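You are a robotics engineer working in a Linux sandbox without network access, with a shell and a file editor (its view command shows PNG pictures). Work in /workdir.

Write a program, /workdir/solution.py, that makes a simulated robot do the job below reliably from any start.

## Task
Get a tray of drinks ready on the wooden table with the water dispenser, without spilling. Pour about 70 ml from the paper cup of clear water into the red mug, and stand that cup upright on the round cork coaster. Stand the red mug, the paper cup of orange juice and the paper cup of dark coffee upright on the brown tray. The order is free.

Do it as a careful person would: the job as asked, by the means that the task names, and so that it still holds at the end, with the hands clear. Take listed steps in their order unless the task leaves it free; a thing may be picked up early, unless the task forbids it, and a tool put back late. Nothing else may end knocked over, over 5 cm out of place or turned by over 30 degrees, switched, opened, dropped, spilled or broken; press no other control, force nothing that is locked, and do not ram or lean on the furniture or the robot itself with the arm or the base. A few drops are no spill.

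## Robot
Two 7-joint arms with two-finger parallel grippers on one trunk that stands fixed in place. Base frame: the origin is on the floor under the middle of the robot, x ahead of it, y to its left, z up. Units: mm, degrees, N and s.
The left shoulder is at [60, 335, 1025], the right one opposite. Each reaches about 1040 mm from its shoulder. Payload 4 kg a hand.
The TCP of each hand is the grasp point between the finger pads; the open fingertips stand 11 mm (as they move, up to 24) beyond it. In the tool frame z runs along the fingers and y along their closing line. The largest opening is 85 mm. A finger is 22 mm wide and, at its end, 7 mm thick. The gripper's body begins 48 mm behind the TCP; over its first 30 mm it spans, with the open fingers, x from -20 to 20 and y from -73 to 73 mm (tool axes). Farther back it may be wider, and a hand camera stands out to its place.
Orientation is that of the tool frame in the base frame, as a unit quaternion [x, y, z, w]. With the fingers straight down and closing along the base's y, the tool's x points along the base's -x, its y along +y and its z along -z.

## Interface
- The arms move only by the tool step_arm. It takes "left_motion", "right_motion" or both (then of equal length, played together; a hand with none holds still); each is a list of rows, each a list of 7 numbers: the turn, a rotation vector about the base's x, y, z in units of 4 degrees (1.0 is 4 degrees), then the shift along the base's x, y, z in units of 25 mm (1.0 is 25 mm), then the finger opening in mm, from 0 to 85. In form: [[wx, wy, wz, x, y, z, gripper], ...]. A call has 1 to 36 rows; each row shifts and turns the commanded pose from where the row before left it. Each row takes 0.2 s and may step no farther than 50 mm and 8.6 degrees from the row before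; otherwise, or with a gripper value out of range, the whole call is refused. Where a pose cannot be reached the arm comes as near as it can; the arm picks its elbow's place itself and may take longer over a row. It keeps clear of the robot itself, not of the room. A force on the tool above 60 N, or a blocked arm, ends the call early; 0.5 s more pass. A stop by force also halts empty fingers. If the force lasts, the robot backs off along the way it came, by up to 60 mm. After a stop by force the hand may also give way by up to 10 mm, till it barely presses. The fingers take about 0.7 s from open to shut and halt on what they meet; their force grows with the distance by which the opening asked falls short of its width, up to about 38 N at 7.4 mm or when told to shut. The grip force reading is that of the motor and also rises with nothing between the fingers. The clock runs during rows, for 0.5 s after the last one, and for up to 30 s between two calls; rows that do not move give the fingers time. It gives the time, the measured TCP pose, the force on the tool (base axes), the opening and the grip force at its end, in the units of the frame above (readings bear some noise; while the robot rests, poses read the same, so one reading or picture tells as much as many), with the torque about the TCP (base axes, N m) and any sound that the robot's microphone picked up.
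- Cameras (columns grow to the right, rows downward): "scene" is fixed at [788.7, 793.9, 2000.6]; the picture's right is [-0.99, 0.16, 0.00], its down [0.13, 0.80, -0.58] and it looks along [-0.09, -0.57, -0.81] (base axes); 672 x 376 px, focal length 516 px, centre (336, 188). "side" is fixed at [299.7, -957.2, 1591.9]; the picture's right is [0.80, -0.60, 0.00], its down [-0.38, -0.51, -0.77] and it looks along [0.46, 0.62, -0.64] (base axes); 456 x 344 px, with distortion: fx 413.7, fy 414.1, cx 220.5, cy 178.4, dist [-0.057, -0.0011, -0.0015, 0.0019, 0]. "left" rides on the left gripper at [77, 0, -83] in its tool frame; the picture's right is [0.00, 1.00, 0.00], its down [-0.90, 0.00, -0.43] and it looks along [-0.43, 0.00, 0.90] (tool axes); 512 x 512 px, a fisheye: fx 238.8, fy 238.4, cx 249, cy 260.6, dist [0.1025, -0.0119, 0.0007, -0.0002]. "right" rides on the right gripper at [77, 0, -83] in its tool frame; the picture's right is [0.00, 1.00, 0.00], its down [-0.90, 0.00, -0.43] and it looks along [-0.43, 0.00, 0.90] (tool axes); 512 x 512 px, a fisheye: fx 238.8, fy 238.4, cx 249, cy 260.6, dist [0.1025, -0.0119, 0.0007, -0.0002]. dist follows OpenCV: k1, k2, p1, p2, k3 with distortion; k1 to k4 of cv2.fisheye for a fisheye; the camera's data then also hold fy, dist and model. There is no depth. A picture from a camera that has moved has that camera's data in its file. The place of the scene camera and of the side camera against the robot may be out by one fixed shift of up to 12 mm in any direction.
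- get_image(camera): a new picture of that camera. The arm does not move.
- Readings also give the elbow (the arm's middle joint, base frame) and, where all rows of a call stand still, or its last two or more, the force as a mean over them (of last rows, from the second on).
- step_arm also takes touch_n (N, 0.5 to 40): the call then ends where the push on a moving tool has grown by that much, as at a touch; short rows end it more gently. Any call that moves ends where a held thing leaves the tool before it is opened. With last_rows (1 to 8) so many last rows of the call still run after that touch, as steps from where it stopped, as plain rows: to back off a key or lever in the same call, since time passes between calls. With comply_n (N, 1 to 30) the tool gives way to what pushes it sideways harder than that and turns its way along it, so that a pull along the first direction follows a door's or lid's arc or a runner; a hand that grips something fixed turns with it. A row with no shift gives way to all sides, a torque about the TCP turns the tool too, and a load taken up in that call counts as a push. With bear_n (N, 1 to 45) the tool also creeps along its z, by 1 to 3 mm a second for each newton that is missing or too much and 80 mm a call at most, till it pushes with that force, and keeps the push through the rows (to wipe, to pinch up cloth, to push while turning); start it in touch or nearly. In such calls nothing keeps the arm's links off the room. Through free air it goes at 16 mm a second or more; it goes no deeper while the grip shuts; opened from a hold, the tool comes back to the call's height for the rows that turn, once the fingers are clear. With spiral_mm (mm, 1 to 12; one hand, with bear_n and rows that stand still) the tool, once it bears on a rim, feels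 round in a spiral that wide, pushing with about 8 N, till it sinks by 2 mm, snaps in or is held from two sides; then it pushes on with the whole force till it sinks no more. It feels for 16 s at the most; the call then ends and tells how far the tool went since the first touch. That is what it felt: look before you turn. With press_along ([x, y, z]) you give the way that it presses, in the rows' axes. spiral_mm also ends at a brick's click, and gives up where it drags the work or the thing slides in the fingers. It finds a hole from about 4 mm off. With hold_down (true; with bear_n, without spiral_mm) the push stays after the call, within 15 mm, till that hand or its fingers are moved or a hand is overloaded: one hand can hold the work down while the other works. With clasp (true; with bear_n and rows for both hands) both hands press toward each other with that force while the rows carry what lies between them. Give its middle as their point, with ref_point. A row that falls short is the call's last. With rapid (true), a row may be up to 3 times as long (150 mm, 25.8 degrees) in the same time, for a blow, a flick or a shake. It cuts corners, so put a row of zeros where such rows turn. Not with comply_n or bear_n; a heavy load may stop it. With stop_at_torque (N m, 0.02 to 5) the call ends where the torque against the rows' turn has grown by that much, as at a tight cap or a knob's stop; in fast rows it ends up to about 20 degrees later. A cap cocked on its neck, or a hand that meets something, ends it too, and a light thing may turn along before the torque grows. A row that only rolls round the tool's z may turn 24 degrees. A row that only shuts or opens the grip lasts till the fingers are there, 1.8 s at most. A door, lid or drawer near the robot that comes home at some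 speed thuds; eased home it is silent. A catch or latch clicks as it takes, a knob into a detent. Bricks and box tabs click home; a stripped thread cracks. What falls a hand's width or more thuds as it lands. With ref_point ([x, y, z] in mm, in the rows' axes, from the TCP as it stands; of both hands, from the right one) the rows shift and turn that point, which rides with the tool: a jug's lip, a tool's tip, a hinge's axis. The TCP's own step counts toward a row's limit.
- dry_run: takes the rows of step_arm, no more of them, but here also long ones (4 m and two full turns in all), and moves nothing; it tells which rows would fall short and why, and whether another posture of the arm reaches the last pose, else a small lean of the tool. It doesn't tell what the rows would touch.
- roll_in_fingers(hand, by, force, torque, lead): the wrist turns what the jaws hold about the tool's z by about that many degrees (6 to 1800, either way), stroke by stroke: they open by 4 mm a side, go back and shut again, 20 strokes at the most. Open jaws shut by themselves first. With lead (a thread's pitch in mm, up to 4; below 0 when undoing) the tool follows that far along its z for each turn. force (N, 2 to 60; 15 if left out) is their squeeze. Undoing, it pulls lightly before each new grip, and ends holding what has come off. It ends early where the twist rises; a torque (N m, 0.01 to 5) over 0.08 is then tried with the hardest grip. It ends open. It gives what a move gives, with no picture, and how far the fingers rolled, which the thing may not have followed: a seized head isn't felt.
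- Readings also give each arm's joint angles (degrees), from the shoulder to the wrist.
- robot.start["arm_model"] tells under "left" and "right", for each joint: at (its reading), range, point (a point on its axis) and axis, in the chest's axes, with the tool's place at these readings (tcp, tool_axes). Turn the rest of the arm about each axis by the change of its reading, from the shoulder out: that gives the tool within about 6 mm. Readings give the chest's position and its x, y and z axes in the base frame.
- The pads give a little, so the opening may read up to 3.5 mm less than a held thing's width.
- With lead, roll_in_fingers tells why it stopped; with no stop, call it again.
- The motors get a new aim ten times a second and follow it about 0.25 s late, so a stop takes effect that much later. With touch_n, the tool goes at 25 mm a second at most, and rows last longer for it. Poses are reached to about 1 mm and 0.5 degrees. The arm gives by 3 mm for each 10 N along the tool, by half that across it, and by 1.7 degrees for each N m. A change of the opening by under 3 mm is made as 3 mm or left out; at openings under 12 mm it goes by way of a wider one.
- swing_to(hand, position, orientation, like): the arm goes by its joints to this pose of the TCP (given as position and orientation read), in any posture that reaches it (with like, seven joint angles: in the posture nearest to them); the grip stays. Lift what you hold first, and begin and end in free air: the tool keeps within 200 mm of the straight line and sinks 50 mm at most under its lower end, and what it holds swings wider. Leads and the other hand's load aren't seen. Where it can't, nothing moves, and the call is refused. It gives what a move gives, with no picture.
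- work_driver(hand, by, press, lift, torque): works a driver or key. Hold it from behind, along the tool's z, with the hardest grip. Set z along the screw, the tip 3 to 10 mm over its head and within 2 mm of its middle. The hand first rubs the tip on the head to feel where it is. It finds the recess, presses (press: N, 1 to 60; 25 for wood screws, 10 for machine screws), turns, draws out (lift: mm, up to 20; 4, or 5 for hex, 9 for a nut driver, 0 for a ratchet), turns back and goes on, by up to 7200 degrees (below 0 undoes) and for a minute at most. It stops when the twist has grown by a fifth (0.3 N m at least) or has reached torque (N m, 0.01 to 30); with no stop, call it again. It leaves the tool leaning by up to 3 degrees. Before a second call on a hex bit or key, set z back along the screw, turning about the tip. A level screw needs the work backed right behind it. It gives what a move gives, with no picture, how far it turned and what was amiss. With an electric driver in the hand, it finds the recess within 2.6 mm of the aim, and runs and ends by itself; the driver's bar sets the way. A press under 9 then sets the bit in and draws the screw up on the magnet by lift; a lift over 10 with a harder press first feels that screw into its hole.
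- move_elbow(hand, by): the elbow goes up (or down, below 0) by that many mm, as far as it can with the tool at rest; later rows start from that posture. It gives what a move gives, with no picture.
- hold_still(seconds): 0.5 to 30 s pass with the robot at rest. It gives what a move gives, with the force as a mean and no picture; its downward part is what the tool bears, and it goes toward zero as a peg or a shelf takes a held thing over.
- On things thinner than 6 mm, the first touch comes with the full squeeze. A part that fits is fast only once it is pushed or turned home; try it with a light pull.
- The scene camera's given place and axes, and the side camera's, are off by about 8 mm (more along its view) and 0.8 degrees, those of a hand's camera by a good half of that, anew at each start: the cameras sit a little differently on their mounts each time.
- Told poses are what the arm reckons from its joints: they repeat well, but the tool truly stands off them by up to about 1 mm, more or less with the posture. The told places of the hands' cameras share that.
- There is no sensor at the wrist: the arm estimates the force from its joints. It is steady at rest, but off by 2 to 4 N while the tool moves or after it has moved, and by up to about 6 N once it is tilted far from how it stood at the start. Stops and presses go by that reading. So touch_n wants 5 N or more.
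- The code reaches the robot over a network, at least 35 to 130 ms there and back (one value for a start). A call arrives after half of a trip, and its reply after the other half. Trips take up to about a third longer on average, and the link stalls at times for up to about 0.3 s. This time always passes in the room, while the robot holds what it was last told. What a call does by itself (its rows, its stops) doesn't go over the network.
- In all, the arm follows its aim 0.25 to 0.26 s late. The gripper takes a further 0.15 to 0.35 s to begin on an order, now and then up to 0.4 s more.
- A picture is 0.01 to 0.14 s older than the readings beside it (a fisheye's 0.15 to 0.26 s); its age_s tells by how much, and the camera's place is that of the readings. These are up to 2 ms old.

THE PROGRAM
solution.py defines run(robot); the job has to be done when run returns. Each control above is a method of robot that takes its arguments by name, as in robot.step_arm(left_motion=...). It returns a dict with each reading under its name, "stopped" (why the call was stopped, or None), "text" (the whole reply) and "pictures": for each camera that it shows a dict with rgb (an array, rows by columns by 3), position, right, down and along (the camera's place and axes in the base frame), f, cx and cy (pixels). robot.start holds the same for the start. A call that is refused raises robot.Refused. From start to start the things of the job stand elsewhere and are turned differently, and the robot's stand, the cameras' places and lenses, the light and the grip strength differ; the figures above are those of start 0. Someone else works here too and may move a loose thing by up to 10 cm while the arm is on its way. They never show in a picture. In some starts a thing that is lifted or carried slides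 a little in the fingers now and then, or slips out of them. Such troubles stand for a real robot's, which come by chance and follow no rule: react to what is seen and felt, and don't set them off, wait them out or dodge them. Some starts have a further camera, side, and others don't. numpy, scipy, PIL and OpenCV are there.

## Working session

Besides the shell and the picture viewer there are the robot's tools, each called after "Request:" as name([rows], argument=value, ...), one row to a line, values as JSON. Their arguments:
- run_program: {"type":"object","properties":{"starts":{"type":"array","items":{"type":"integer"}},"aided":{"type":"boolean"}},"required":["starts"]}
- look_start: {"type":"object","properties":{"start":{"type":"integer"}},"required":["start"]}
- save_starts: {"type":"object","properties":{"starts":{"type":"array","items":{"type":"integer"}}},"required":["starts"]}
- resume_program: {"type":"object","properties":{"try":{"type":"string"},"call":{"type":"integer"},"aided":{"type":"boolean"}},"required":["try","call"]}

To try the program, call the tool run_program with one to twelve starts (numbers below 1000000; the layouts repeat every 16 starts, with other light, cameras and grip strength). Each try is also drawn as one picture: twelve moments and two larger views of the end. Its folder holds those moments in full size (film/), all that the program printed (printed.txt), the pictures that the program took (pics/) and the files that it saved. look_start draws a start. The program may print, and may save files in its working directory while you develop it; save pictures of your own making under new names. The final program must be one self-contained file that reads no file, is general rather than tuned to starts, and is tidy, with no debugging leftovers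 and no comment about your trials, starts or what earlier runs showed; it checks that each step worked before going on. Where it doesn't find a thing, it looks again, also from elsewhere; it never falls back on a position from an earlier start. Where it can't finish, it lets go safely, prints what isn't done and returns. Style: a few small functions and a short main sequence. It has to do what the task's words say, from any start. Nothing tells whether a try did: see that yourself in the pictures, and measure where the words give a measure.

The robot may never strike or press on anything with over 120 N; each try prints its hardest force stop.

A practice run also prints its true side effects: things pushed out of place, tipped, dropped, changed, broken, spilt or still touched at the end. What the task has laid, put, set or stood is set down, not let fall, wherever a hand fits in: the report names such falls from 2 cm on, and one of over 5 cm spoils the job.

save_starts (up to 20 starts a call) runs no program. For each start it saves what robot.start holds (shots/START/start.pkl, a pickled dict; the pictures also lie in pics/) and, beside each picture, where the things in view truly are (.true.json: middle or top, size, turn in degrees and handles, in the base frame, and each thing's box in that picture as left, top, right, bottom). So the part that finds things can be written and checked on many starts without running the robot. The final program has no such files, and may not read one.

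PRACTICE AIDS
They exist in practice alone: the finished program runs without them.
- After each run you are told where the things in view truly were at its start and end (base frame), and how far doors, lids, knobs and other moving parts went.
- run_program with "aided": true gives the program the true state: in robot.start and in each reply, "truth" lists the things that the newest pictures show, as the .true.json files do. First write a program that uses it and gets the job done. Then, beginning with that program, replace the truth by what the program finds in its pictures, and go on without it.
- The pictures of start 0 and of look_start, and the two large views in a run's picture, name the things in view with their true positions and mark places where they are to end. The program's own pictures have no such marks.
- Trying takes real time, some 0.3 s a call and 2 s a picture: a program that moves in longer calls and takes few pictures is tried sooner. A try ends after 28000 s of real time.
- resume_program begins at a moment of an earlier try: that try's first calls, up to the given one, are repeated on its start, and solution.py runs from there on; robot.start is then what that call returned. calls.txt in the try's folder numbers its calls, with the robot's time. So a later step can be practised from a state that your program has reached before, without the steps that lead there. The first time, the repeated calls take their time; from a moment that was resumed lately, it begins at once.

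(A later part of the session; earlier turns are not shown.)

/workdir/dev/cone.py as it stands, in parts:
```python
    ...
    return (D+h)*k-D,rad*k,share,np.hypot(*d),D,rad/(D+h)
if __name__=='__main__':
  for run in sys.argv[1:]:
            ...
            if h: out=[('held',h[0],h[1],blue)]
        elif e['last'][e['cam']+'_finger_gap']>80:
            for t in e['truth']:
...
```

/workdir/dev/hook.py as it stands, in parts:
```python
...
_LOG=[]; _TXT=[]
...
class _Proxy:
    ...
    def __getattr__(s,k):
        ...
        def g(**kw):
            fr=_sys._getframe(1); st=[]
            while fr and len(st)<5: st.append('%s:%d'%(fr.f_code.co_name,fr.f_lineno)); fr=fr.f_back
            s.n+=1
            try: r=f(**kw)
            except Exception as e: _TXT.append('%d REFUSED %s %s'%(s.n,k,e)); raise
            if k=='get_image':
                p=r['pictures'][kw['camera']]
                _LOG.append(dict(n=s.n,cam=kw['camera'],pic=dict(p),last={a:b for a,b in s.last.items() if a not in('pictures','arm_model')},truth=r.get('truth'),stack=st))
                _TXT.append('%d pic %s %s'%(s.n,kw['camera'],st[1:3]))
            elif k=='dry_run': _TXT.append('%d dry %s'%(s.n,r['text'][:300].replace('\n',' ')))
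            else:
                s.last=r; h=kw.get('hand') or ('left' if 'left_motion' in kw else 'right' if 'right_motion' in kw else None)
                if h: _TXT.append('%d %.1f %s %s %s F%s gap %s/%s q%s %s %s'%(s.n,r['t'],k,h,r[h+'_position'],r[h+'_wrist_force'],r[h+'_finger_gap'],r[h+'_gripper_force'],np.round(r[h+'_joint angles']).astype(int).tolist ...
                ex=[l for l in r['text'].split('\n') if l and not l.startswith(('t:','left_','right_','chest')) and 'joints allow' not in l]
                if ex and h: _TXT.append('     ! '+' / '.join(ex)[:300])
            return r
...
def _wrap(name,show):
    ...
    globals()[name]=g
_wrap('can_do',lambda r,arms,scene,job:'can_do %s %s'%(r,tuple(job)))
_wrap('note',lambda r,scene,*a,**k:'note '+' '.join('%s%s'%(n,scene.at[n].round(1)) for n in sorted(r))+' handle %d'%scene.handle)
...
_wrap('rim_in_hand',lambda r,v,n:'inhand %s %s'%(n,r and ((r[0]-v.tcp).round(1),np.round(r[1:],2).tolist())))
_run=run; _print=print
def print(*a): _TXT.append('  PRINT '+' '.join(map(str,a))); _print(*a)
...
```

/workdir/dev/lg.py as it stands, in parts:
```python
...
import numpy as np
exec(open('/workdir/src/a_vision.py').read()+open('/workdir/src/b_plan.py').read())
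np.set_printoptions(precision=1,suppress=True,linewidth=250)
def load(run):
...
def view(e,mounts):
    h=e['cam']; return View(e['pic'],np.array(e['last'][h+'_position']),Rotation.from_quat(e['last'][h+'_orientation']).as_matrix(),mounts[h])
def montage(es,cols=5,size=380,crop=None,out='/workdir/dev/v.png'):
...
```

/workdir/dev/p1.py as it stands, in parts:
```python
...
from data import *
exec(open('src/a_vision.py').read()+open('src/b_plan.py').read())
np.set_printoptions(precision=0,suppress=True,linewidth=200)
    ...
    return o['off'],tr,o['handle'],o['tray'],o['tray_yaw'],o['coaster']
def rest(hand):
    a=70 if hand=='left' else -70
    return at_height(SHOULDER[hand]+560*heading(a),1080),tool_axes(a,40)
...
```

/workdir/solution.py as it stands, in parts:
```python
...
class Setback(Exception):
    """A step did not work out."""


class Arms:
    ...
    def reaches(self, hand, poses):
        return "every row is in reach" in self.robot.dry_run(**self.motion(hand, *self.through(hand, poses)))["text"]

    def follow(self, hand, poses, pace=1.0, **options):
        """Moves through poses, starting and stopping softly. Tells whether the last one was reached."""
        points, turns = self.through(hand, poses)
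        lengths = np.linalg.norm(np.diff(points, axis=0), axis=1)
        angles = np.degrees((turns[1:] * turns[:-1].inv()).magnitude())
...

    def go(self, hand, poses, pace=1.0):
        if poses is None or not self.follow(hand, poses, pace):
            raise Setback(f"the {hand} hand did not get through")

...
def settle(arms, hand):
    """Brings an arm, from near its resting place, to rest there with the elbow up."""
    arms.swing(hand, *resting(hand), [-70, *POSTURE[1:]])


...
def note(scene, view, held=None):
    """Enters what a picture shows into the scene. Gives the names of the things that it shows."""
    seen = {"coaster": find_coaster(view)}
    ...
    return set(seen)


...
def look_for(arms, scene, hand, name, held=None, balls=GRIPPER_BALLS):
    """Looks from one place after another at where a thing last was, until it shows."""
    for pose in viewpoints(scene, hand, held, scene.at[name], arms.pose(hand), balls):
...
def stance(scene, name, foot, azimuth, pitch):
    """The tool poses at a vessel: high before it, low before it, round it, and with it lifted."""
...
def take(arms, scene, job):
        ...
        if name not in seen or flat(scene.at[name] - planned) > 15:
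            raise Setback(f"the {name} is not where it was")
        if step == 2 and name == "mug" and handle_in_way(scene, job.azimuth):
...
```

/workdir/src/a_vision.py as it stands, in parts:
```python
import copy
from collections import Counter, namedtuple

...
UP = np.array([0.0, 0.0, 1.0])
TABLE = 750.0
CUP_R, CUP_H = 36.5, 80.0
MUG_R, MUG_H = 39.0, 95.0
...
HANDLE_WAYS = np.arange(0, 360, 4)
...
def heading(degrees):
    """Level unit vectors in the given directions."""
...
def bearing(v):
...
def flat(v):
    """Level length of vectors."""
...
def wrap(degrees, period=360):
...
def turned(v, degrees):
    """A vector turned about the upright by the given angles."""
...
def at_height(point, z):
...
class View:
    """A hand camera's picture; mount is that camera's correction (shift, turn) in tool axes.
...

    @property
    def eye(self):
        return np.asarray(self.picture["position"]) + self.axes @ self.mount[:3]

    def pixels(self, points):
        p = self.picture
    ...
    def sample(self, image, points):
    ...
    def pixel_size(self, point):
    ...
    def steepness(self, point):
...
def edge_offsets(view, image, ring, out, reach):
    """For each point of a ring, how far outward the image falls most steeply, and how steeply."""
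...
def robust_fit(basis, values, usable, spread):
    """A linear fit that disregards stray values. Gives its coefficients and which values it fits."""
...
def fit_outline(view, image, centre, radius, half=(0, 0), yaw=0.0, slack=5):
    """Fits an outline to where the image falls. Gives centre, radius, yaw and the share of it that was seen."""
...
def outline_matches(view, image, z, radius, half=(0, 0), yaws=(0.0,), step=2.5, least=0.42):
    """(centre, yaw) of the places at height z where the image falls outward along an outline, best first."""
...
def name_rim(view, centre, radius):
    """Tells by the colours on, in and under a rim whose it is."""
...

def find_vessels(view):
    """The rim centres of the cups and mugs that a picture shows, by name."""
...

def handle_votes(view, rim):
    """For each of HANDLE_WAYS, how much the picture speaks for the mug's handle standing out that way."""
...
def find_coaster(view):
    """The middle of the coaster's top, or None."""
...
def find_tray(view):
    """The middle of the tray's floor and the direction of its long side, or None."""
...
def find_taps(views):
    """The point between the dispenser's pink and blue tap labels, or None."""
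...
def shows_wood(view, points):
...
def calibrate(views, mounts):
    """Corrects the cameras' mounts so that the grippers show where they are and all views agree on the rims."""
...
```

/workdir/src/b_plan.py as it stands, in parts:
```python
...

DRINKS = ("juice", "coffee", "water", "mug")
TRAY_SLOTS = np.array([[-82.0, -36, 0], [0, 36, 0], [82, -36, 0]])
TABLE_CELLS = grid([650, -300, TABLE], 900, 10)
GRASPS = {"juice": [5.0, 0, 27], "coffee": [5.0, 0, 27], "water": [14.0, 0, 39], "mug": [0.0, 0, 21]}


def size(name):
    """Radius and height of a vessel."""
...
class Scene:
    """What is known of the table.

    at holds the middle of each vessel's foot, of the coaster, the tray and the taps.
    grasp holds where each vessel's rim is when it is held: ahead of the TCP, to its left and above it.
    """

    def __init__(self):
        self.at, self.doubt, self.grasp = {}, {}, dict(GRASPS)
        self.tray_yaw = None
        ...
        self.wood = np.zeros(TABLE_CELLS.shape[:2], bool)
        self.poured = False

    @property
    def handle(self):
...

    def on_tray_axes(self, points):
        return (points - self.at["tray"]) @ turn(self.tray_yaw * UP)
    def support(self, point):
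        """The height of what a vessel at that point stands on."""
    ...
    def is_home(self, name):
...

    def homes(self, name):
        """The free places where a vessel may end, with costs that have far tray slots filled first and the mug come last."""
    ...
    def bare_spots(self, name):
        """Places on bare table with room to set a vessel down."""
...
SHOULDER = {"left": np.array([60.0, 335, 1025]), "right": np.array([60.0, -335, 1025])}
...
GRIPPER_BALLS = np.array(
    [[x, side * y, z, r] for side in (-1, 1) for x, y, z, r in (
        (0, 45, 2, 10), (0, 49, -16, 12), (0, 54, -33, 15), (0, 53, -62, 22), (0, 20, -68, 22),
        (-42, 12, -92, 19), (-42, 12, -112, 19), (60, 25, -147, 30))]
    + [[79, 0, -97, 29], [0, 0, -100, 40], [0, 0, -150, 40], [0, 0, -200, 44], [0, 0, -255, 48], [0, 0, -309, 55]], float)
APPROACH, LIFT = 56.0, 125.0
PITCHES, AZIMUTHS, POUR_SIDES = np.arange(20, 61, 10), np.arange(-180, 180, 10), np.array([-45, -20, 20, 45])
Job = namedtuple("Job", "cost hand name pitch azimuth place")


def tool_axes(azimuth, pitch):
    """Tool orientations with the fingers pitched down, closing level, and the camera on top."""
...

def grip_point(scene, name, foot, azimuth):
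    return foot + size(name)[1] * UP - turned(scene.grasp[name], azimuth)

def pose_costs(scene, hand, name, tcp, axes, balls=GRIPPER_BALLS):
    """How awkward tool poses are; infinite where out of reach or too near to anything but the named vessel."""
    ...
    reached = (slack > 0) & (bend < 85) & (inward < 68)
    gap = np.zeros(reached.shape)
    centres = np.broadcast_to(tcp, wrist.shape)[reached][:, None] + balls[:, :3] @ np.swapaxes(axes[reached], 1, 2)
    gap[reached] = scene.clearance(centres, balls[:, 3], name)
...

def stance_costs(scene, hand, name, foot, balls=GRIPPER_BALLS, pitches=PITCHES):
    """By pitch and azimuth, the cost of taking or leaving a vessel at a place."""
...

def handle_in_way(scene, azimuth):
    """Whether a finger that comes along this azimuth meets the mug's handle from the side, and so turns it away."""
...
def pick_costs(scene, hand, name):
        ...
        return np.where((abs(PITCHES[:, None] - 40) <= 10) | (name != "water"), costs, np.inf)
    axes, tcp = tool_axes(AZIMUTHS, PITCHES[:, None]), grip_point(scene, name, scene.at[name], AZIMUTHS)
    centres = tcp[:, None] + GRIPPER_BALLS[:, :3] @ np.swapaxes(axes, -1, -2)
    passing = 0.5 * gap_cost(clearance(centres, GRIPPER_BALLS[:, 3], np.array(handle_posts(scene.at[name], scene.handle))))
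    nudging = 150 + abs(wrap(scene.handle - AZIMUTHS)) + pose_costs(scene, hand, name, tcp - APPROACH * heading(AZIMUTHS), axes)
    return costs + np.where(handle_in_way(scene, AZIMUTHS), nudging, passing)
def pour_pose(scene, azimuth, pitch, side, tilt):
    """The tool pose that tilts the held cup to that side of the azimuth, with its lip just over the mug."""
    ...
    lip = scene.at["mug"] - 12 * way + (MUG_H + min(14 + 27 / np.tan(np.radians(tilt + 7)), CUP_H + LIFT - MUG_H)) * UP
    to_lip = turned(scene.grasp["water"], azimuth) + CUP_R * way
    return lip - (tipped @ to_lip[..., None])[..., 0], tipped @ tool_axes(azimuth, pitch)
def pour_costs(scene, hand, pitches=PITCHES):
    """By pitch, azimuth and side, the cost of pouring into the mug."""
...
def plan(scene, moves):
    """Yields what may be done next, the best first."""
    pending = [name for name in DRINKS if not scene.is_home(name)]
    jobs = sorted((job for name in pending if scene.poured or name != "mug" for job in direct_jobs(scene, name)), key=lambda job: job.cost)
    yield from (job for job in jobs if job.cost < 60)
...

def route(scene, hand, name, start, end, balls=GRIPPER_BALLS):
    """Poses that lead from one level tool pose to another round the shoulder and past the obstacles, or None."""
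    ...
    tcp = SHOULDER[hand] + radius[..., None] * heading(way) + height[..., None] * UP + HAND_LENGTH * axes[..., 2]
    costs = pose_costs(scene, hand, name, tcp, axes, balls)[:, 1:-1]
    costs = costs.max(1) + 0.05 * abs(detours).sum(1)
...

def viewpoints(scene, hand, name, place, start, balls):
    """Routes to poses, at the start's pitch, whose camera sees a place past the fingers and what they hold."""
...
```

```bash
cd /workdir
python3 - <<'EOF'
s=open('src/a_vision.py').read()
a=s.index('def find_vessels'); b=s.index('def handle_votes')
s=s[:a]+'''def find_vessels(view, known=()):
    """The rim centres of the cups and mugs that a picture shows, by name.

    A rim whose colours tell nothing takes the name of the known (name, place) at which it is.
    """
    found = {}
    for z, edge, names in ((TABLE + CUP_H, CUP_R, ("water", "juice", "coffee")), (TABLE + MUG_H, MUG_R, ("mug", "other mug"))):
        for start, _ in outline_matches(view, view.white, z, edge + 0.5):
            centre, radius, _, share = fit_outline(view, view.white, start, edge)
            steep = view.steepness(centre)
            if share > 0.7 and steep > 0.5 and abs(radius - edge) < 5:
                name = name_rim(view, centre, radius) or next((n for n, place in known if n in names and flat(place - centre) < 15), None)
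                if name in names and share * steep > found.get(name, (0,))[0]:
                    found[name] = share * steep, centre
    return {name: centre for name, (_, centre) in found.items()}


def rim_in_hand(view, name):
    """The centre of the rim between the fingers and its width across them as a share of its length; or None.

    A gripped paper cup is oval, so its distance from the camera is told by its length along the fingers.
    """
    radius, parts = size(name)[0], heading(np.arange(-150, 151, 5))[:, :2]
    ways = heading(view.azimuth + np.array([0, 90]))
    centre, out = view.tcp + turned(GRASPS[name], view.azimuth), parts @ ways
    tries = np.mgrid[-21:13:1.5, -4.5:5:1.5, 0.6:1.15:0.025, 0.75:1.01:0.05].reshape(4, -1).T
    tries[:, 2:] = radius * tries[:, 2:3] * np.column_stack([np.ones(len(tries)), tries[:, 3]])
    rings = centre + (tries[:, None, :2] + tries[:, None, 2:] * parts) @ ways
    bright = cv2.GaussianBlur(view.white, (0, 0), 1.2)
    crest = view.sample(bright, rings - 1.3 * out)
    contrast = np.minimum(crest - view.sample(bright, rings + 1.5 * out), 3 * (crest - view.sample(bright, rings - 4.5 * out)) + 0.1)
    shape = tries[np.clip(contrast, -0.1, 0.25).mean(1).argmax()]
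    for reach in (2.5, 1.5):
        offset, fall = edge_offsets(view, view.white, centre + (shape[:2] + shape[2:] * parts) @ ways, out, reach)
        change, fits = robust_fit(np.column_stack([parts, parts ** 2]), offset, fall > 0.03, 0.4)
        shape = shape + change
    if fits.mean() > 0.55:
        return view.eye + (centre + shape[:2] @ ways - view.eye) * radius / shape[2], shape[3] / shape[2]


def inner_radius(depth):
    """The paper cup's, so far under its rim."""
    return 33.7 - 0.12 * depth


def water_depth(view, rim, oval):
    """How far the water line in the held cup lies under its rim, or None."""
    wet = view.colour @ np.float32([-0.25, -1, 1])
    parts, ways = heading(np.arange(0, 360, 4))[:, :2], heading(view.azimuth + np.array([0, 90]))
    out, spokes = parts @ ways, (parts * [1, oval]) @ ways

    def line(depth, wider=0.0):
        return rim - depth * UP + (inner_radius(depth) + wider) * spokes

    def shows(points):
        through = view.eye + (points - view.eye) * (rim[2] - view.eye[2]) / (points[..., 2:] - view.eye[2]) - rim
        return flat(through @ ways.T / [1, oval]) < CUP_R - 5

    depths = np.arange(8.0, 76)[:, None, None]
    step = (view.sample(wet, line(depths, -1.2)) - view.sample(wet, line(depths, 1.2))) * shows(line(depths, 1.2))
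    depth, shift = depths.ravel()[step.mean(1).argmax()], np.zeros(3)
    for reach in (3, 1.5, 1):
        offset, fall = edge_offsets(view, wet, line(depth) + shift, out, reach)
        change, fits = robust_fit(np.column_stack([out[:, :2], np.sum(out * spokes, 1)]), offset, shows(line(depth) + shift) & (fall > 0.01), 0.35)
        shift[:2] += change[:2]
        depth -= change[2] / (0.12 + inner_radius(depth) / (view.eye[2] - rim[2] + depth))
    return depth if fits.mean() > 0.45 else None


'''+s[b:]
s=s.replace('''    def pixels(self, points):''','''    @property
    def azimuth(self):
        return bearing(self.axes[:, 1]) + 90

    def pixels(self, points):''')
open('src/a_vision.py','w').write(s)

s=open('src/b_plan.py').read()
s=s.replace('''GRASPS = {"juice": [5.0, 0, 27], "coffee": [5.0, 0, 27], "water": [14.0, 0, 39], "mug": [0.0, 0, 21]}
''','''
# A grasp tells where a held vessel's rim is: ahead of the TCP, to its left and above it.
# The water is held near its centre of mass, where it does not turn in the fingers when it is tilted.
GRASPS = {"juice": (0.0, 0, 21), "coffee": (0.0, 0, 21), "water": (14.0, 0, 39), "mug": (0.0, 0, 21)}
Load = namedtuple("Load", "name grasp pitch handle")
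''')
s=s.replace('''    """What is known of the table.

    at holds the middle of each vessel's foot, of the coaster, the tray and the taps.
    grasp holds where each vessel's rim is when it is held: ahead of the TCP, to its left and above it.
    """
''','''    """What is known of the table. at holds the middle of each vessel's foot, of the coaster, the tray and the taps."""
''')
s=s.replace("self.at, self.doubt, self.grasp = {}, {}, dict(GRASPS)","self.at, self.doubt = {}, {}")
s=s.replace('''        self.poured = False

''','''        self.load = None
        self.first_depth, self.poured_ml = None, 0.0

    @property
    def poured(self):
        return self.poured_ml > WANTED_ML - 5

    @property
    def held(self):
        return self.load and self.load.name

    def grasp(self, name):
        return self.load.grasp if name == self.held else GRASPS[name]

''')
s=s.replace('''DRINKS = ("juice", "coffee", "water", "mug")
''','''WANTED_ML = 70.0
DRINKS = ("juice", "coffee", "water", "mug")
''')
s=s.replace('''    def on_tray_axes(''','''    def with_load(self, load):
        scene = copy.copy(self)
        scene.load = load
        return scene

    def on_tray_axes(''')
s=s.replace("APPROACH, LIFT = 56.0, 125.0","STAND_OFF, LIFT = 56.0, 125.0")
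a=s.index('def grip_point'); b=s.index('def pose_costs')
s=s[:a]+'''def stance(scene, name, foot, azimuth):
    """The TCP's places at a vessel: high before it, low before it, round it, and with it lifted."""
    rim = foot + size(name)[1] * UP
    around = rim - turned(scene.grasp(name), azimuth)
    back = around - STAND_OFF * heading(azimuth)
    return Stance(back + LIFT * UP, back + (GRASPS[name][2] + 35) * UP, around, around + LIFT * UP)


def hand_balls(load):
    """Balls, in tool axes, round the gripper and what it holds."""
    if load is None:
        return GRIPPER_BALLS
    radius, height = size(load.name)
    centres = [load.grasp + (radius - height - 6) * UP] + [66 * heading(load.handle) - 25 * UP] * (load.name == "mug")
    return np.vstack([GRIPPER_BALLS, np.column_stack([centres @ tool_axes(0, load.pitch), [radius, 14][:len(centres)]])])


'''+s[b:]
s=s.replace('''Job = namedtuple("Job", "cost hand name pitch azimuth place")
''','''Job = namedtuple("Job", "cost hand name pitch azimuth place")
Stance = namedtuple("Stance", "high low around lifted")
''')
s=s.replace("def pose_costs(scene, hand, name, tcp, axes, balls=GRIPPER_BALLS):","def pose_costs(scene, hand, name, tcp, axes):")
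s=s.replace("    gap = np.zeros(reached.shape)\n","    gap, balls = np.zeros(reached.shape), hand_balls(scene.load)\n")
a=s.index('def stance_costs'); b=s.index('def handle_in_way')
s=s[:a]+'''def stance_costs(scene, hand, name, foot, pitches=PITCHES):
    """By pitch and azimuth, the cost of taking or leaving a vessel at a place."""
    axes, places = tool_axes(AZIMUTHS, pitches[:, None]), stance(scene, name, foot, AZIMUTHS)
    return np.max([pose_costs(scene, hand, name, tcp, axes) for tcp in (*places, (places.low + places.around) / 2)], 0)


'''+s[b:]
s=s.replace("grip_point(scene, name, scene.at[name], AZIMUTHS)","stance(scene, name, scene.at[name], AZIMUTHS).around").replace("tcp - APPROACH * heading","tcp - STAND_OFF * heading")
s=s.replace('scene.grasp["water"]','scene.grasp("water")')
s=s.replace("def route(scene, hand, name, start, end, balls=GRIPPER_BALLS):","def route(scene, hand, start, end):").replace("costs = pose_costs(scene, hand, name, tcp, axes, balls)[:, 1:-1]","costs = pose_costs(scene, hand, scene.held, tcp, axes)[:, 1:-1]")
a=s.index('def viewpoints')
s=s[:a]+'''def viewpoints(scene, hand, place, start):
    """Poses, at the start's pitch, whose camera sees a place past the fingers and what they hold; the best first."""
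    axes = tool_axes(AZIMUTHS, np.degrees(np.arctan2(-start[1][2, 2], start[1][2, 0])))
    ends = []
    for ahead, aside in ((170, 230), (170, -230), (330, 0)) if scene.load else ((100, 0), (100, 130), (100, -130), (250, 0)):
        tcp = at_height(place, TABLE + 240) - turned((ahead, aside, 0), AZIMUTHS)
        costs = pose_costs(scene, hand, scene.held, tcp, axes) + 0.05 * (flat(tcp - start[0]) + flat(place - start[0]))
        ends += [(costs[i], tcp[i], axes[i]) for i in np.argsort(costs)[:6:5] if np.isfinite(costs[i])]
    return [end[1:] for end in sorted(ends, key=lambda end: end[0])]


def best_few(costs, count):
    """The indices of the lowest finite costs."""
    return [np.unravel_index(i, costs.shape) for i in np.argsort(costs, axis=None)[:min(count, np.isfinite(costs).sum())]]


def ways_to_put(scene, hand, place):
    """The azimuths at which the held vessel can be stood at a place."""
    return [AZIMUTHS[i] for i in best_few(stance_costs(scene, hand, scene.held, place, np.array([scene.load.pitch]))[0], 4)]


def ways_to_pour(scene, hand):
    """The (azimuth, side) with which the held cup can be poured into the mug."""
    return [(AZIMUTHS[i], POUR_SIDES[j]) for i, j in best_few(pour_costs(scene, hand, np.array([scene.load.pitch]))[0], 6)]


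def planned_load(scene, job):
    handle = wrap(scene.handle - job.azimuth)
    nudged = np.clip(handle, -58, 58) if handle_in_way(scene, job.azimuth) else handle
    return Load(job.name, np.array(GRASPS[job.name]), job.pitch, nudged)


def pours(scene, job):
    return job.name == "water" and not scene.poured and job.place[2] > TABLE


def rehearsal(scene, job, start):
    """The main poses of a whole job; None if there is no route for a part of it."""
    hand, axes, pick = job.hand, tool_axes(job.azimuth, job.pitch), stance(scene, job.name, scene.at[job.name], job.azimuth)
    loaded = scene.with_load(planned_load(scene, job))

    def extended(poses, scene, endings):
        paths = ((route(scene, hand, poses[-1], ending[0]), ending) for ending in endings if poses)
        return next((poses + path[1:-1:2] + ending for path, ending in paths if path), None)

    def putting(azimuth):
        put = stance(loaded, job.name, job.place, azimuth)
        return [(tcp, tool_axes(azimuth, job.pitch)) for tcp in (put.lifted, put.around, put.high)]

    poses = extended([start], scene, [[(tcp, axes) for tcp in (pick.high, pick.around, pick.lifted)]])
    if pours(scene, job):
        poses = extended(poses, loaded, ([pour_pose(loaded, azimuth, job.pitch, side, tilt) for tilt in (0, 40, 80, 40, 0)]
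                                         for azimuth, side in ways_to_pour(loaded, hand)))
    return extended(poses, loaded, map(putting, ways_to_put(loaded, hand, job.place)))
'''
open('src/b_plan.py','w').write(s)
EOF
cat > src/c_robot.py <<'EOF'


# ---------------------------------------------------------------- moving the arms

OPEN = 85.0


class Setback(Exception):
    """A step did not work out."""


class Arms:
    def __init__(self, robot):
        self.robot, self.reading = robot, robot.start
        self.opening = {hand: OPEN for hand in SHOULDER}
        self.mounts = {hand: np.zeros(6) for hand in SHOULDER}

    def pose(self, hand):
        return np.array(self.reading[hand + "_position"]), Rotation.from_quat(self.reading[hand + "_orientation"]).as_matrix()

    def motion(self, hand, points, turns):
        spins = (turns[1:] * turns[:-1].inv()).as_rotvec(degrees=True)
        return {hand + "_motion": [[*spin / 4, *shift / 25, self.opening[hand]] for spin, shift in zip(spins, np.diff(points, axis=0))]}

    def through(self, hand, poses):
        points, axes = zip(self.pose(hand), *poses)
        return np.array(points), Rotation.from_matrix(axes)

    def reaches(self, hand, poses):
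        try:
            return bool(poses) and "every row is in reach" in self.robot.dry_run(**self.motion(hand, *self.through(hand, poses)))["text"]
        except self.robot.Refused:
            return False

    def follow(self, hand, poses, pace=1.0):
        """Moves through poses, starting and stopping softly. Tells whether the last one was reached."""
        points, turns = self.through(hand, poses)
        lengths = np.linalg.norm(np.diff(points, axis=0), axis=1)
        angles = np.degrees((turns[1:] * turns[:-1].inv()).magnitude())
        effort = np.cumsum([0, *np.maximum(lengths / 45, angles / 7.5) + 1e-6])
        rows = max(1.5 * effort[-1] / pace, 0.7 * np.sqrt(lengths.sum()), 2)
        parts = int(np.ceil(rows / 36))
        share = np.linspace(0, 1, int(np.ceil(rows / parts)) + 1)
        for part in range(parts):
            at = np.minimum((part + share ** 2 * (3 - 2 * share)) / parts, 1) * effort[-1]
            between = np.column_stack([np.interp(at, effort, column) for column in points.T])
            self.reading = self.robot.step_arm(**self.motion(hand, between, Slerp(effort, turns)(at)))
            if self.reading["stopped"]:
                return False
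        return np.linalg.norm(self.pose(hand)[0] - points[-1]) < 8

    def go(self, hand, poses, pace=1.0):
        if not poses or not self.follow(hand, poses, pace):
            raise Setback(f"the {hand} hand did not get through")

    def shift_to(self, hand, tcp, pace=1.0):
        return self.follow(hand, [(tcp, self.pose(hand)[1])], pace)

    def swing(self, hand, tcp, axes, posture):
        self.reading = self.robot.swing_to(hand=hand, position=tcp.tolist(), like=posture,
                                           orientation=Rotation.from_matrix(axes).as_quat().tolist())

    def grip(self, hand, opening):
        self.opening[hand] = opening
        self.reading = self.robot.step_arm(**{hand + "_motion": [[0, 0, 0, 0, 0, 0, opening]]})

    def wait(self, seconds):
        self.reading = self.robot.hold_still(seconds=seconds)

    def fingers_calm(self, hand):
        """Watches the fingers for two seconds. Tells whether they stood still."""
        gaps = [self.reading[hand + "_finger_gap"]]
        for _ in range(4):
            self.wait(0.5)
            gaps.append(self.reading[hand + "_finger_gap"])
        return np.ptp(gaps) < 1

    def let_fingers_settle(self, hand):
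        return any(self.fingers_calm(hand) for _ in range(4))

    def view(self, hand):
        self.wait(0.5)
        return View(self.robot.get_image(camera=hand)["pictures"][hand], *self.pose(hand), self.mounts[hand])


def outward(hand):
    return 1 if hand == "left" else -1


def lookout(hand, azimuth):
    return SHOULDER[hand] + 370 * heading(0.6 * azimuth) + 215 * UP, tool_axes(azimuth, 50)


def resting(hand):
    azimuth = 70 * outward(hand)
    return SHOULDER[hand] + 560 * heading(azimuth) + 70 * UP, tool_axes(azimuth, 40)


def settle(arms, hand):
    """Brings an arm, from near its resting place, to rest there with the elbow up."""
    arms.swing(hand, *resting(hand), [-70 * outward(hand), 20, 0, 100, 0, 20, 0])


def rise(arms, hand):
    tcp = arms.pose(hand)[0]
    if tcp[2] < TABLE + 160:
        arms.shift_to(hand, at_height(tcp, TABLE + 185))


def travel(arms, scene, hand, end):
    """Takes a hand round the obstacles to a level pose. Tells whether it got there."""
    for _ in range(3):
        path = route(scene, hand, arms.pose(hand), end)
        if not arms.reaches(hand, path):
            return False
        if arms.follow(hand, path):
            return True
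        if scene.load:
            check_load(arms, scene, hand)
    return False


def rest(arms, scene, hand):
    if np.linalg.norm(arms.pose(hand)[0] - resting(hand)[0]) > 20:
        rise(arms, hand)
        if not travel(arms, scene, hand, resting(hand)):
            travel(arms, scene, hand, lookout(hand, 0))
            arms.go(hand, [lookout(hand, 0), lookout(hand, 55 * outward(hand))])
        settle(arms, hand)


# ---------------------------------------------------------------- looking

NEEDED = {*DRINKS, "coaster", "tray", "taps"}
LOOKOUTS = ({"left": (0, -40), "right": (0, 40, -55)}, {"left": (-20, -55, 25), "right": (20, 55, -25, -75)})


def note(scene, view):
    """Enters what a picture shows into the scene. Gives the names of the things that it shows."""
    seen = {"coaster": find_coaster(view)}
    seen["tray"], yaw = find_tray(view) or (None, None)
    seen = {name: place for name, place in seen.items() if place is not None}
    rims = {name: rim for name, rim in find_vessels(view, scene.at.items()).items() if name != scene.held}
    for name, rim in rims.items():
        top = scene.support(rim) + size(name)[1]
        rims[name] = view.eye + (rim - view.eye) * (top - view.eye[2]) / (rim[2] - view.eye[2])
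        seen[name] = rims[name] - size(name)[1] * UP
    for name, place in seen.items():
        doubt = 3 * view.pixel_size(place) / view.steepness(place)
        moved = flat(place - scene.at.get(name, place)) > 3 + doubt + scene.doubt.get(name, 0)
        if moved or doubt < scene.doubt.get(name, np.inf) + 0.5:
            scene.at[name], scene.doubt[name] = place, doubt
            scene.tray_yaw = yaw if name == "tray" else scene.tray_yaw
        if name == "mug":
            scene.handle_votes = scene.handle_votes * (0 if moved else 0.5) + handle_votes(view, rims[name])
    if not scene.load:
        scene.wood |= shows_wood(view, TABLE_CELLS)
    return set(seen)


def overviews(arms, lookouts):
    """Pictures of the table from high above, by one hand after the other."""
    views = []
    for hand, azimuths in lookouts.items():
        for azimuth in azimuths:
            arms.go(hand, [lookout(hand, azimuth)])
            views.append(arms.view(hand))
        arms.go(hand, [lookout(hand, 55 * outward(hand))])
        settle(arms, hand)
    return views


def survey(arms, scene):
    """Turns both hands so that their cameras are on top, calibrates these and finds everything."""
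    for hand in SHOULDER:
        arms.go(hand, [(lookout(hand, 0)[0], arms.pose(hand)[1])])
        arms.swing(hand, *lookout(hand, 0), [0, -10, 0, 95, 0, 55, 0])
    views = []
    for lookouts in LOOKOUTS * 2:
        views += overviews(arms, lookouts)
        calibrate(views, list(arms.mounts.values()))
        taps = find_taps(views)
        if taps is not None:
            scene.at["taps"] = taps
        for view in views:
            note(scene, view)
        if NEEDED <= set(scene.at):
            return
    raise Setback("not found: " + ", ".join(sorted(NEEDED - set(scene.at))))


def look_for(arms, scene, hand, name):
    """Looks from one place after another at where a thing last was, until it shows."""
    for pose in viewpoints(scene, hand, scene.at[name], arms.pose(hand)):
        if travel(arms, scene, hand, pose) and name in note(scene, arms.view(hand)):
            return True
    return False


def find_again(arms, scene, names):
    """Looks for things over the whole table and then from near by. Those that stay unseen are given up."""
    for hand in SHOULDER:
        rest(arms, scene, hand)
    missing = set(names)
    for lookouts in LOOKOUTS:
        for view in overviews(arms, lookouts) if missing else ():
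            missing -= note(scene, view)
    for hand in SHOULDER:
        missing = {name for name in missing if not look_for(arms, scene, hand, name)}
        rest(arms, scene, hand)
    scene.lost |= missing


# ---------------------------------------------------------------- taking and putting

GRIP = {"mug": 66.0, "water": 54.5, "juice": 60.0, "coffee": 60.0}


def see_grasp(view, name):
    """The grasp that a picture shows, the rim's centre and how oval the rim is; or None."""
    found = rim_in_hand(view, name)
    return found and (turned(found[0] - view.tcp, -view.azimuth), *found)


def check_load(arms, scene, hand):
    """Notes where the held vessel sits in the fingers. Gives the picture, the rim's centre and how oval the rim is."""
    for _ in range(3):
        if arms.reading["stopped"]:
            arms.let_fingers_settle(hand)
        view = arms.view(hand)
        found = see_grasp(view, scene.held)
        if found and found[0][2] > -12:
            scene.load = scene.load._replace(grasp=found[0] - scene.grasp_error)
            return view, *found[1:]
    name, scene.load = scene.held, None
    raise Setback(f"the {name} has left the fingers")


def approach(arms, scene, job):
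    """Brings the open fingers round a vessel, looking at it on the way."""
    hand, name, planned, axes = job.hand, job.name, scene.at[job.name], tool_axes(job.azimuth, job.pitch)

    def look():
        if name not in note(scene, arms.view(hand)) or flat(scene.at[name] - planned) > 15:
            raise Setback(f"the {name} is not where it was")
        if not np.isfinite(pick_costs(scene, hand, name)[PITCHES == job.pitch, AZIMUTHS == job.azimuth]).all():
            raise Setback(f"there is no room at the {name}")
        return stance(scene, name, scene.at[name], job.azimuth)

    arms.go(hand, route(scene, hand, arms.pose(hand), (stance(scene, name, planned, job.azimuth).high, axes)))
    arms.go(hand, [(look().low, axes)])
    around = look().around
    if name == "mug" and handle_in_way(scene, job.azimuth):
        arms.go(hand, [(around - STAND_OFF * heading(job.azimuth), axes)], 0.5)
    arms.go(hand, [(around, axes)], 0.3)
    found = see_grasp(arms.view(hand), name)
    if not found or flat(found[0] - GRASPS[name]) > 7:
        raise Setback(f"the {name} is not between the fingers")


def close_on(arms, hand, name):
    """Shuts the fingers on a vessel. On a paper cup they may hunt and then hold it slackly, so that is done anew."""
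    for _ in range(8):
        if name != "mug":
            arms.grip(hand, GRIP[name] + 10)
        began = arms.reading["t"]
        arms.grip(hand, GRIP[name])
        prompt = arms.reading["t"] - began < 1.75 and not arms.reading["stopped"]
        if arms.fingers_calm(hand) and prompt or name == "mug":
            return
        arms.let_fingers_settle(hand)


def lift(arms, scene, job):
    """Grips the vessel that stands between the fingers, sees that it comes along, and lifts it."""
    hand, name, start = job.hand, job.name, arms.pose(job.hand)[0]
    for _ in range(3):
        close_on(arms, hand, name)
        standing, height = see_grasp(arms.view(hand), name), arms.pose(hand)[0][2]
        rose = standing and arms.shift_to(hand, start + 10 * UP, 0.1)
        hanging = rose and see_grasp(arms.view(hand), name)
        if hanging and np.linalg.norm(hanging[0] - standing[0]) < 4:
            scene.grasp_error = (standing[1][2] - scene.at[name][2] - size(name)[1]) * UP
            scene.load = planned_load(scene, job)
            for _ in range(3):
                arrived = arms.shift_to(hand, start + (LIFT + GRASPS[name][2] - scene.load.grasp[2]) * UP)
                check_load(arms, scene, hand)
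                if arrived:
                    return
            raise Setback(f"the {name} could not be lifted")
        arms.shift_to(hand, start, 0.1)
        arms.let_fingers_settle(hand)
    raise Setback(f"the {name} does not stay in the fingers")


def put(arms, scene, hand, places):
    """Stands the held vessel at the first of the places that the hand can get to, and sees that it stands."""
    name, pitch = scene.held, scene.load.pitch
    for place in places:
        for azimuth in ways_to_put(scene, hand, place):
            if travel(arms, scene, hand, (stance(scene, name, place, azimuth).lifted, tool_axes(azimuth, pitch))) \
                    and lower(arms, scene, hand, place, azimuth):
                return release(arms, scene, hand, place, azimuth)
    raise Setback(f"the {name} cannot be set down")


def lower(arms, scene, hand, place, azimuth):
    """Lowers the held vessel till its foot is on the place, allowing for how it sits in the fingers."""
    axes = tool_axes(azimuth, scene.load.pitch)
    for height in (15, 0, 0, 0):
        check_load(arms, scene, hand)
        target = stance(scene, scene.held, place, azimuth).around + height * UP
        if np.linalg.norm(arms.pose(hand)[0] - target) < 4 and not height:
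            return True
        arms.follow(hand, [(target, axes)], 0.6 if height else 0.15)
    rise(arms, hand)
    return False


def release(arms, scene, hand, place, azimuth):
    name, handle = scene.held, scene.load.handle
    arms.grip(hand, OPEN)
    away = stance(scene, name, place, azimuth)
    scene.at[name], scene.doubt[name], scene.load = place, 5, None
    if name == "mug":
        scene.handle_votes = 1.0 * (abs(wrap(HANDLE_WAYS - handle - azimuth)) <= 2)
    seen = set()
    for tcp in (away.low, away.high):
        arms.go(hand, [(tcp, arms.pose(hand)[1])])
        seen |= note(scene, arms.view(hand))
    if name not in seen:
        raise Setback(f"the {name} does not show where it was put")


def places_for(arms, scene, job):
    """Where the held vessel is to go: its place, newly looked at, and failing that any place where it is safe."""
    name = scene.held
    if job.place[2] == TABLE:
        yield job.place
    elif look_for(arms, scene, job.hand, "coaster" if name == "water" else "tray"):
        yield from sorted((place for place, _ in scene.homes(name)), key=lambda place: flat(place - job.place))
    yield from safe_places(arms, scene, job.hand)


def safe_places(arms, scene, hand):
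    return [scene.at[scene.held], *sorted(scene.bare_spots(scene.held), key=lambda spot: flat(spot - arms.pose(hand)[0]))[:12]]


# ---------------------------------------------------------------- pouring

# How far under its rim the water stands in the cup, once that has been tilted by so many degrees.
DEPTH_LEFT, AFTER_TILT = (10, 28, 33.6, 42, 51.3, 59, 76), (24, 45, 50, 56, 62, 68, 84)


def ml_under_rim(depth):
    return np.pi * (inner_radius(0) ** 3 - inner_radius(depth) ** 3) / (3 * 0.12) / 1000


def read_level(arms, scene, hand):
    """Measures how far under its rim the water stands in the held cup, and by that how much has been poured."""
    depths = []
    for _ in range(6):
        depth = water_depth(*check_load(arms, scene, hand))
        if depth and any(abs(depth - other) < 0.7 for other in depths):
            scene.first_depth = scene.first_depth or depth
            scene.poured_ml = ml_under_rim(depth) - ml_under_rim(scene.first_depth)
            return depth
        depths += [depth] if depth else []
    raise Setback("the water level does not show")


def go_to_mug(arms, scene, hand):
    """Brings the held cup over the mug. Gives the azimuth and the side to pour with."""
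    if look_for(arms, scene, hand, "mug"):
        for azimuth, side in ways_to_pour(scene, hand):
            if travel(arms, scene, hand, pour_pose(scene, azimuth, scene.load.pitch, side, 0)):
                return azimuth, side
    raise Setback("the cup cannot be brought to the mug")


def tip(arms, scene, hand, azimuth, side, dry, tilt):
    """Tilts the cup as far as stays dry and, if the mug then shows under its lip, on to pour; then back. Tells whether it poured."""
    def swing(end, pace):
        start = np.degrees(np.arccos(np.clip((arms.pose(hand)[1] @ tool_axes(0, scene.load.pitch).T)[2, 2], -1, 1)))
        return arms.follow(hand, [pour_pose(scene, azimuth, scene.load.pitch, side, t) for t in np.linspace(start, end, 9)[1:]], pace)

    poured = False
    if swing(dry, 0.8):
        view, rim = arms.view(hand), scene.at["mug"] + MUG_H * UP
        centre, radius, _, share = fit_outline(view, view.white, rim, MUG_R)
        if share > 0.3 and abs(radius - MUG_R) < 3 and flat(centre - rim) < 6 and swing(tilt, 0.2):
            arms.wait(3)
            poured = True
    if not any(swing(0, 0.6) for _ in range(4)):
        raise Setback("the cup does not come upright")
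    arms.wait(1)
    return poured


def pour(arms, scene, hand):
    """Pours into the mug, a little short at first, until the level in the cup has sunk by the wanted amount."""
    depths, way, extra = np.arange(10, 76, 0.1), None, 0.0
    depth = read_level(arms, scene, hand)
    last_depth = np.interp(ml_under_rim(scene.first_depth) + WANTED_ML, ml_under_rim(depths), depths)
    for _ in range(5):
        if scene.poured:
            return
        if np.linalg.norm(scene.load.grasp - GRASPS["water"]) > 9:
            raise Setback("the cup has slid in the fingers")
        way = way or go_to_mug(arms, scene, hand)
        tilt = np.interp(last_depth, DEPTH_LEFT, AFTER_TILT) + extra
        if tip(arms, scene, hand, *way, min(np.interp(depth, DEPTH_LEFT, AFTER_TILT) - 10, 40), tilt):
            depth = read_level(arms, scene, hand)
            extra = np.clip(tilt - np.interp(depth, DEPTH_LEFT, AFTER_TILT), 0, extra + 5)
        else:
            depth, way = read_level(arms, scene, hand), None


# ---------------------------------------------------------------- the job

def do(arms, scene, job):
    """Moves one vessel, pouring on the way if that is due. After a setback the hand ends empty and clear."""
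    try:
        approach(arms, scene, job)
        lift(arms, scene, job)
        if pours(scene, job):
            pour(arms, scene, job.hand)
        put(arms, scene, job.hand, places_for(arms, scene, job))
    except (Setback, arms.robot.Refused) as setback:
        print("Trying again:", setback)
        let_go(arms, scene, job.hand)
        if not look_for(arms, scene, job.hand, job.name):
            find_again(arms, scene, [job.name])
    rest(arms, scene, job.hand)


def let_go(arms, scene, hand):
    if scene.load:
        with contextlib.suppress(Setback):
            put(arms, scene, hand, safe_places(arms, scene, hand))
    if scene.load:
        raise Setback(f"the {scene.held} is still held, for want of a place to stand it")
    arms.grip(hand, OPEN)
    rise(arms, hand)


def next_job(arms, scene, moves):
    for job in plan(scene, moves):
        poses = rehearsal(scene, job, arms.pose(job.hand))
        if poses and arms.reaches(job.hand, poses[1:]):
            return job
    raise Setback("no way is left to go on")


def work(arms, scene):
    moves = Counter()
    for _ in range(24):
        if not scene.pending():
            find_again(arms, scene, {*DRINKS, "coaster", "tray"} - scene.lost)
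            if not scene.pending():
                return
        job = next_job(arms, scene, moves)
        do(arms, scene, job)
        moves[job.name] += job.place[2] == TABLE


def report(scene):
    print(f"Poured {scene.poured_ml:.0f} ml of {WANTED_ML:.0f} ml.")
    for name in DRINKS:
        if not NEEDED <= set(scene.at) or name in scene.lost or name == scene.held or not scene.is_home(name):
            print(f"Not done: the {name} does not stand ready on the {'coaster' if name == 'water' else 'tray'}.")


def run(robot):
    arms, scene = Arms(robot), Scene()
    try:
        survey(arms, scene)
        work(arms, scene)
    except (Setback, robot.Refused) as setback:
        print("Stopped:", setback)
    report(scene)
EOF
python3 - <<'EOF'
s=open('/workdir/src/b_plan.py').read()
s=s.replace("        self.load = None\n","        self.lost = set()\n        self.load, self.grasp_error = None, 0.0\n")
s=s.replace('''    def homes(self, name):''','''    def pending(self):
        """The vessels that are not yet where they are to end, and with which one can still go on."""
        if self.lost & {"coaster", "tray"}:
            return []
        stuck = {"water", "mug"} if self.lost & {"water", "mug"} and not self.poured else self.lost
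        return [name for name in DRINKS if name not in stuck | self.lost and not self.is_home(name)]

    def homes(self, name):''')
s=s.replace("    pending = [name for name in DRINKS if not scene.is_home(name)]\n","    pending = scene.pending()\n")
open('/workdir/src/b_plan.py','w').write(s)
s=open('/workdir/src/a_vision.py').read()
s=s.replace("import copy\n","import contextlib\nimport copy\n")
open('/workdir/src/a_vision.py','w').write(s)
s=open('/workdir/dev/hook.py').read()
a=s.index("_wrap('can_do'"); b=s.index("_run=run")
s=s[:a]+'''_wrap('next_job',lambda r,*a:'JOB %s %s p%d az%d %s c%d'%(r.hand,r.name,r.pitch,r.azimuth,r.place,r.cost))
_wrap('note',lambda r,scene,*a,**k:'note '+' '.join('%s%s'%(n,scene.at[n].round(1)) for n in sorted(r))+' handle %d'%scene.handle)
_wrap('calibrate',lambda r,v,m:_LOG.append(dict(mounts=[x.copy() for x in m])))
_wrap('water_depth',lambda r,*a:'depth %s'%(r and round(r,2)))
_wrap('tip',lambda r,*a:'TIP %s %s'%(r,np.round(a[3:],1)))
_wrap('read_level',lambda r,a,s,h:'LEVEL %.1f poured %.1f'%(r,s.poured_ml))
_wrap('see_grasp',lambda r,v,n:'inhand %s %s'%(n,r and '%s %.2f'%(r[0].round(1),r[2])))
'''+s[b:]
s=s.replace("q%s %s %s'%","q%s e%d %s %s'%").replace(".astype(int).tolist(),r['stopped']",".astype(int).tolist(),r[h+'_elbow'][2],r['stopped']")
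s=s.replace("if ex and h: _TXT","if k=='hold_still': _TXT.append('%d %.1f hold %s'%(s.n,r['t'],' '.join('%s/%s'%(r[h+'_finger_gap'],r[h+'_gripper_force']) for h in SHOULDER if r[h+'_finger_gap']<84)))\n                if ex and (h or 'heard' in r['text']): _TXT")
open('/workdir/dev/hook.py','w').write(s)
EOF
cat > dev/p1.py.new <<'EOF'
EOF
rm dev/p1.py.new; python3 - <<'EOF'
s=open('/workdir/dev/p1.py').read()
a=s.index('def rest(hand)'); b=s.index("if __name__")
s=s[:a]+'''exec(open('src/c_robot.py').read())
def simulate(s,verbose=False):
    moves=Counter(); log=[]
    for step in range(12):
        if not s.pending(): return True,log
        for k,j in enumerate(plan(s,moves)):
            P=rehearsal(s,j,resting(j.hand))
            if P: break
        else: return False,log
        az=bearing(P[-1][1][:,1])+90; nud=j.name=='mug' and handle_in_way(s,j.azimuth); L=planned_load(s,j); ps=''
        if pours(s,j): ps=' pour%d/%d'%ways_to_pour(s.with_load(L),j.hand)[0]; s.poured_ml=70
        s.at[j.name]=j.place
        if j.name=='mug': s.handle_votes=-abs(wrap(HANDLE_WAYS-(L.handle+az)))*1.
        if not s.is_home(j.name): moves[j.name]+=1
        back='' if route(s,j.hand,P[-1],resting(j.hand)) else ' NOREST' if route(s,j.hand,P[-1],lookout(j.hand,0)) else ' NOREST2'
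        log.append('%s%s p%d %d>%d%s c%d%s%s%s'%(j.hand[0].upper(),j.name[0]+'!'*int(nud),j.pitch,j.azimuth,wrap(az),ps,j.cost,'' if s.is_home(j.name) else '~',' #%d'%k if k else '',back))
    return False,log
'''+s[b:]
open('/workdir/dev/p1.py','w').write(s)
EOF
python3 dev/p1.py 2>&1 | tail -20 | cut -c1-200
```

```text
0 False 10s Rj p30 50>-20 c1 | Lc p40 -10>-10 c40~ #3 | Rc p40 40>-20 c1 | Rm p40 20>20 c46~ #3 | Lw p40 -20>-10 c50~ #5 | Rm p40 20>20 c145~ #5 | Lw p40 -10>-40 c154~ #6 | Rm p40 20>20 c246~ #6 | Lw 
1 False 12s Lc p40 -10>-40 c0 | Rj p40 40>-10 c0 | Lm p40 -30>0 c47~ #6 | Rw p40 30>30 c46~ #6 | Rw p40 30>30 c146~ #6 | Lm p40 0>-10 c146~ #6 | Lw p40 -30>-30 c245~ #6 | Lm p40 -10>-20 c246~ #6 | Lw 
2 False 12s Rc p50 40>-60 c8 #3 | Rj p60 20>-70 c10 #3 | Rm p50 0>20 c63~ #2 | Lw p40 -60>-60 c54~ #5 | Rm p50 20>10 c154~ #5 | Lw p40 -60>-40 c149~ #5 | Rm p50 10>20 c256~ #5 | Lw p40 -40>-70 c264~ #
3 False 11s Lc p20 0>-30 c22 #6 | Lj p30 0>-40 c55 #6 | Rw p40 30>30 c45~ #6 | Rm p40 30>20 c46~ #6 | Rm p40 20>20 c145~ #6 | Rw p40 30>30 c145~ #5 | Rw p40 30>30 c245~ #5 | Rm p40 20>20 c245~ #5 | Rm
4 False 9s Lj p40 0>-40 c0 | Lc p20 -40>-40 c33 #3 | Lm p50 -40>-30 c52~ #4 | Lw p40 -10>-10 c46~ #4 | Lm p50 -30>-20 c151~ #4 | Lw p40 -10>0 c153~ #4 | Lw p40 0>-10 c249~ #4 | Rm p50 20>30 c251~ #4 |
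5 False 11s Rj p30 40>-10 c1 | Lc p30 -10>-40 c2 | Lw p40 -20>-20 c45~ #6 | Rm p50 20>20 c53~ #6 | Rw p40 40>40 c146~ #6 | Rm p50 20>20 c151~ #6 | Rw p40 40>40 c245~ #6 | Rm p50 20>20 c253~ #6 | Rw p4
6 False 12s Rj p30 20>-10 c6 | Lc p20 -10>-50 c51 | Lm! p30 -20>-40 c331~ | Lw p40 -10>-20 c45~ #6 | Lw p40 -20>-10 c145~ #6 | Rm p40 20>30 c145~ #6 | Lw p40 -10>-40 c245~ #5 | Rm p40 30>30 c245~ #5 |
7 False 13s Rj p40 50>-10 c1 | Lc p30 -30>-40 c43~ #6 | Rc p40 10>-10 c0 | Lm p40 -50>-40 c47~ #6 | Rw p40 30>30 c45~ #6 | Rw p40 30>30 c145~ #6 | Lm p40 -50>-30 c145~ #6 | Lm p40 -30>-40 c245~ #6 | R
8 False 15s Rj p40 50>-10 c0 | Lc p20 -50>-50 c40 #6 | Lw p40 -20>-20 c45~ #6 | Lm p50 -30>-30 c51~ #6 | Lw p40 -20>-20 c145~ #6 | Lm p50 -30>-40 c151~ #6 | Lw p40 -20>-20 c245~ #6 | Lm p50 -40>-30 c2
9 False 13s Rj p40 50>-20 c0 | Lc p30 -60>-50 c28 #6 | Rm p40 40>20 c46~ #6 | Lw p40 -20>-40 c48~ #6 | Rm p40 20>30 c145~ #6 | Lw p40 -40>-40 c145~ #6 | Rm p40 30>30 c245~ #6 | Lw p40 -40>-40 c245~ #6
10 False 14s Rj p40 50>-10 c0 | Lc p40 -10>-10 c34~ #5 | Rc p40 40>-20 c0 | Lw p40 -20>-20 c45~ #5 | Lm p40 -60>-40 c47~ #5 | Lm p40 -40>-30 c145~ #6 | Lw p40 -20>-10 c145~ #6 | Lw p40 -10>-20 c245~ #
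11 False 12s Lj p40 0>-40 c6 | Lc p20 -40>-50 c40 #5 | Lw p40 -10>-10 c45~ #6 | Lm p40 -60>-30 c51~ #6 | Lm p40 -40>-30 c145~ #6 | Rw p40 40>40 c145~ #6 | Lm p40 -30>-30 c245~ #6 | Rw p40 40>40 c245~ 
12 False 10s Rj p20 40>-10 c18 | Lc p20 -10>-50 c19 | Lw p40 -20>-30 c333~ | Lm p20 -40>-10 c88~ | Lw p40 -30>-20 c145~ #4 | Lm p40 -30>-40 c149~ #4 | Lw p40 -20>-30 c248~ #4 | Lm p40 -50>-10 c251~ #4
13 False 13s Rj p30 20>-20 c2 | Lc p40 -10>-10 c36~ #6 | Rc p40 40>-10 c0 | Lm p40 -30>-40 c45~ #6 | Lw p40 -20>-20 c45~ #6 | Lm p40 -40>-30 c145~ #6 | Lw p40 -20>-10 c146~ #6 | Lm p40 -30>-30 c245~ #
14 False 16s Lc p40 -10>-40 c33~ #6 | Rc p40 10>-10 c0 | Lj p40 0>-40 c33~ #6 | Rj p40 10>-30 c0 | Lw p40 -40>-40 c47~ #6 | Rm p50 40>30 c51~ #6 | Lw p40 -40>-40 c145~ #6 | Rm p50 30>30 c151~ #6 | Rw 
15 False 13s Rj p40 10>-50 c0 | Rc p40 -10>-60 c0 | Rm p50 -70>10 c55~ #1 | Lw p40 -60>-50 c48~ #4 | Lw p40 -50>-60 c149~ #4 | Lm p40 -30>-50 c156~ #4 | Lm p40 -50>-40 c245~ #3 | Lw p40 -60>-50 c248~ 
```

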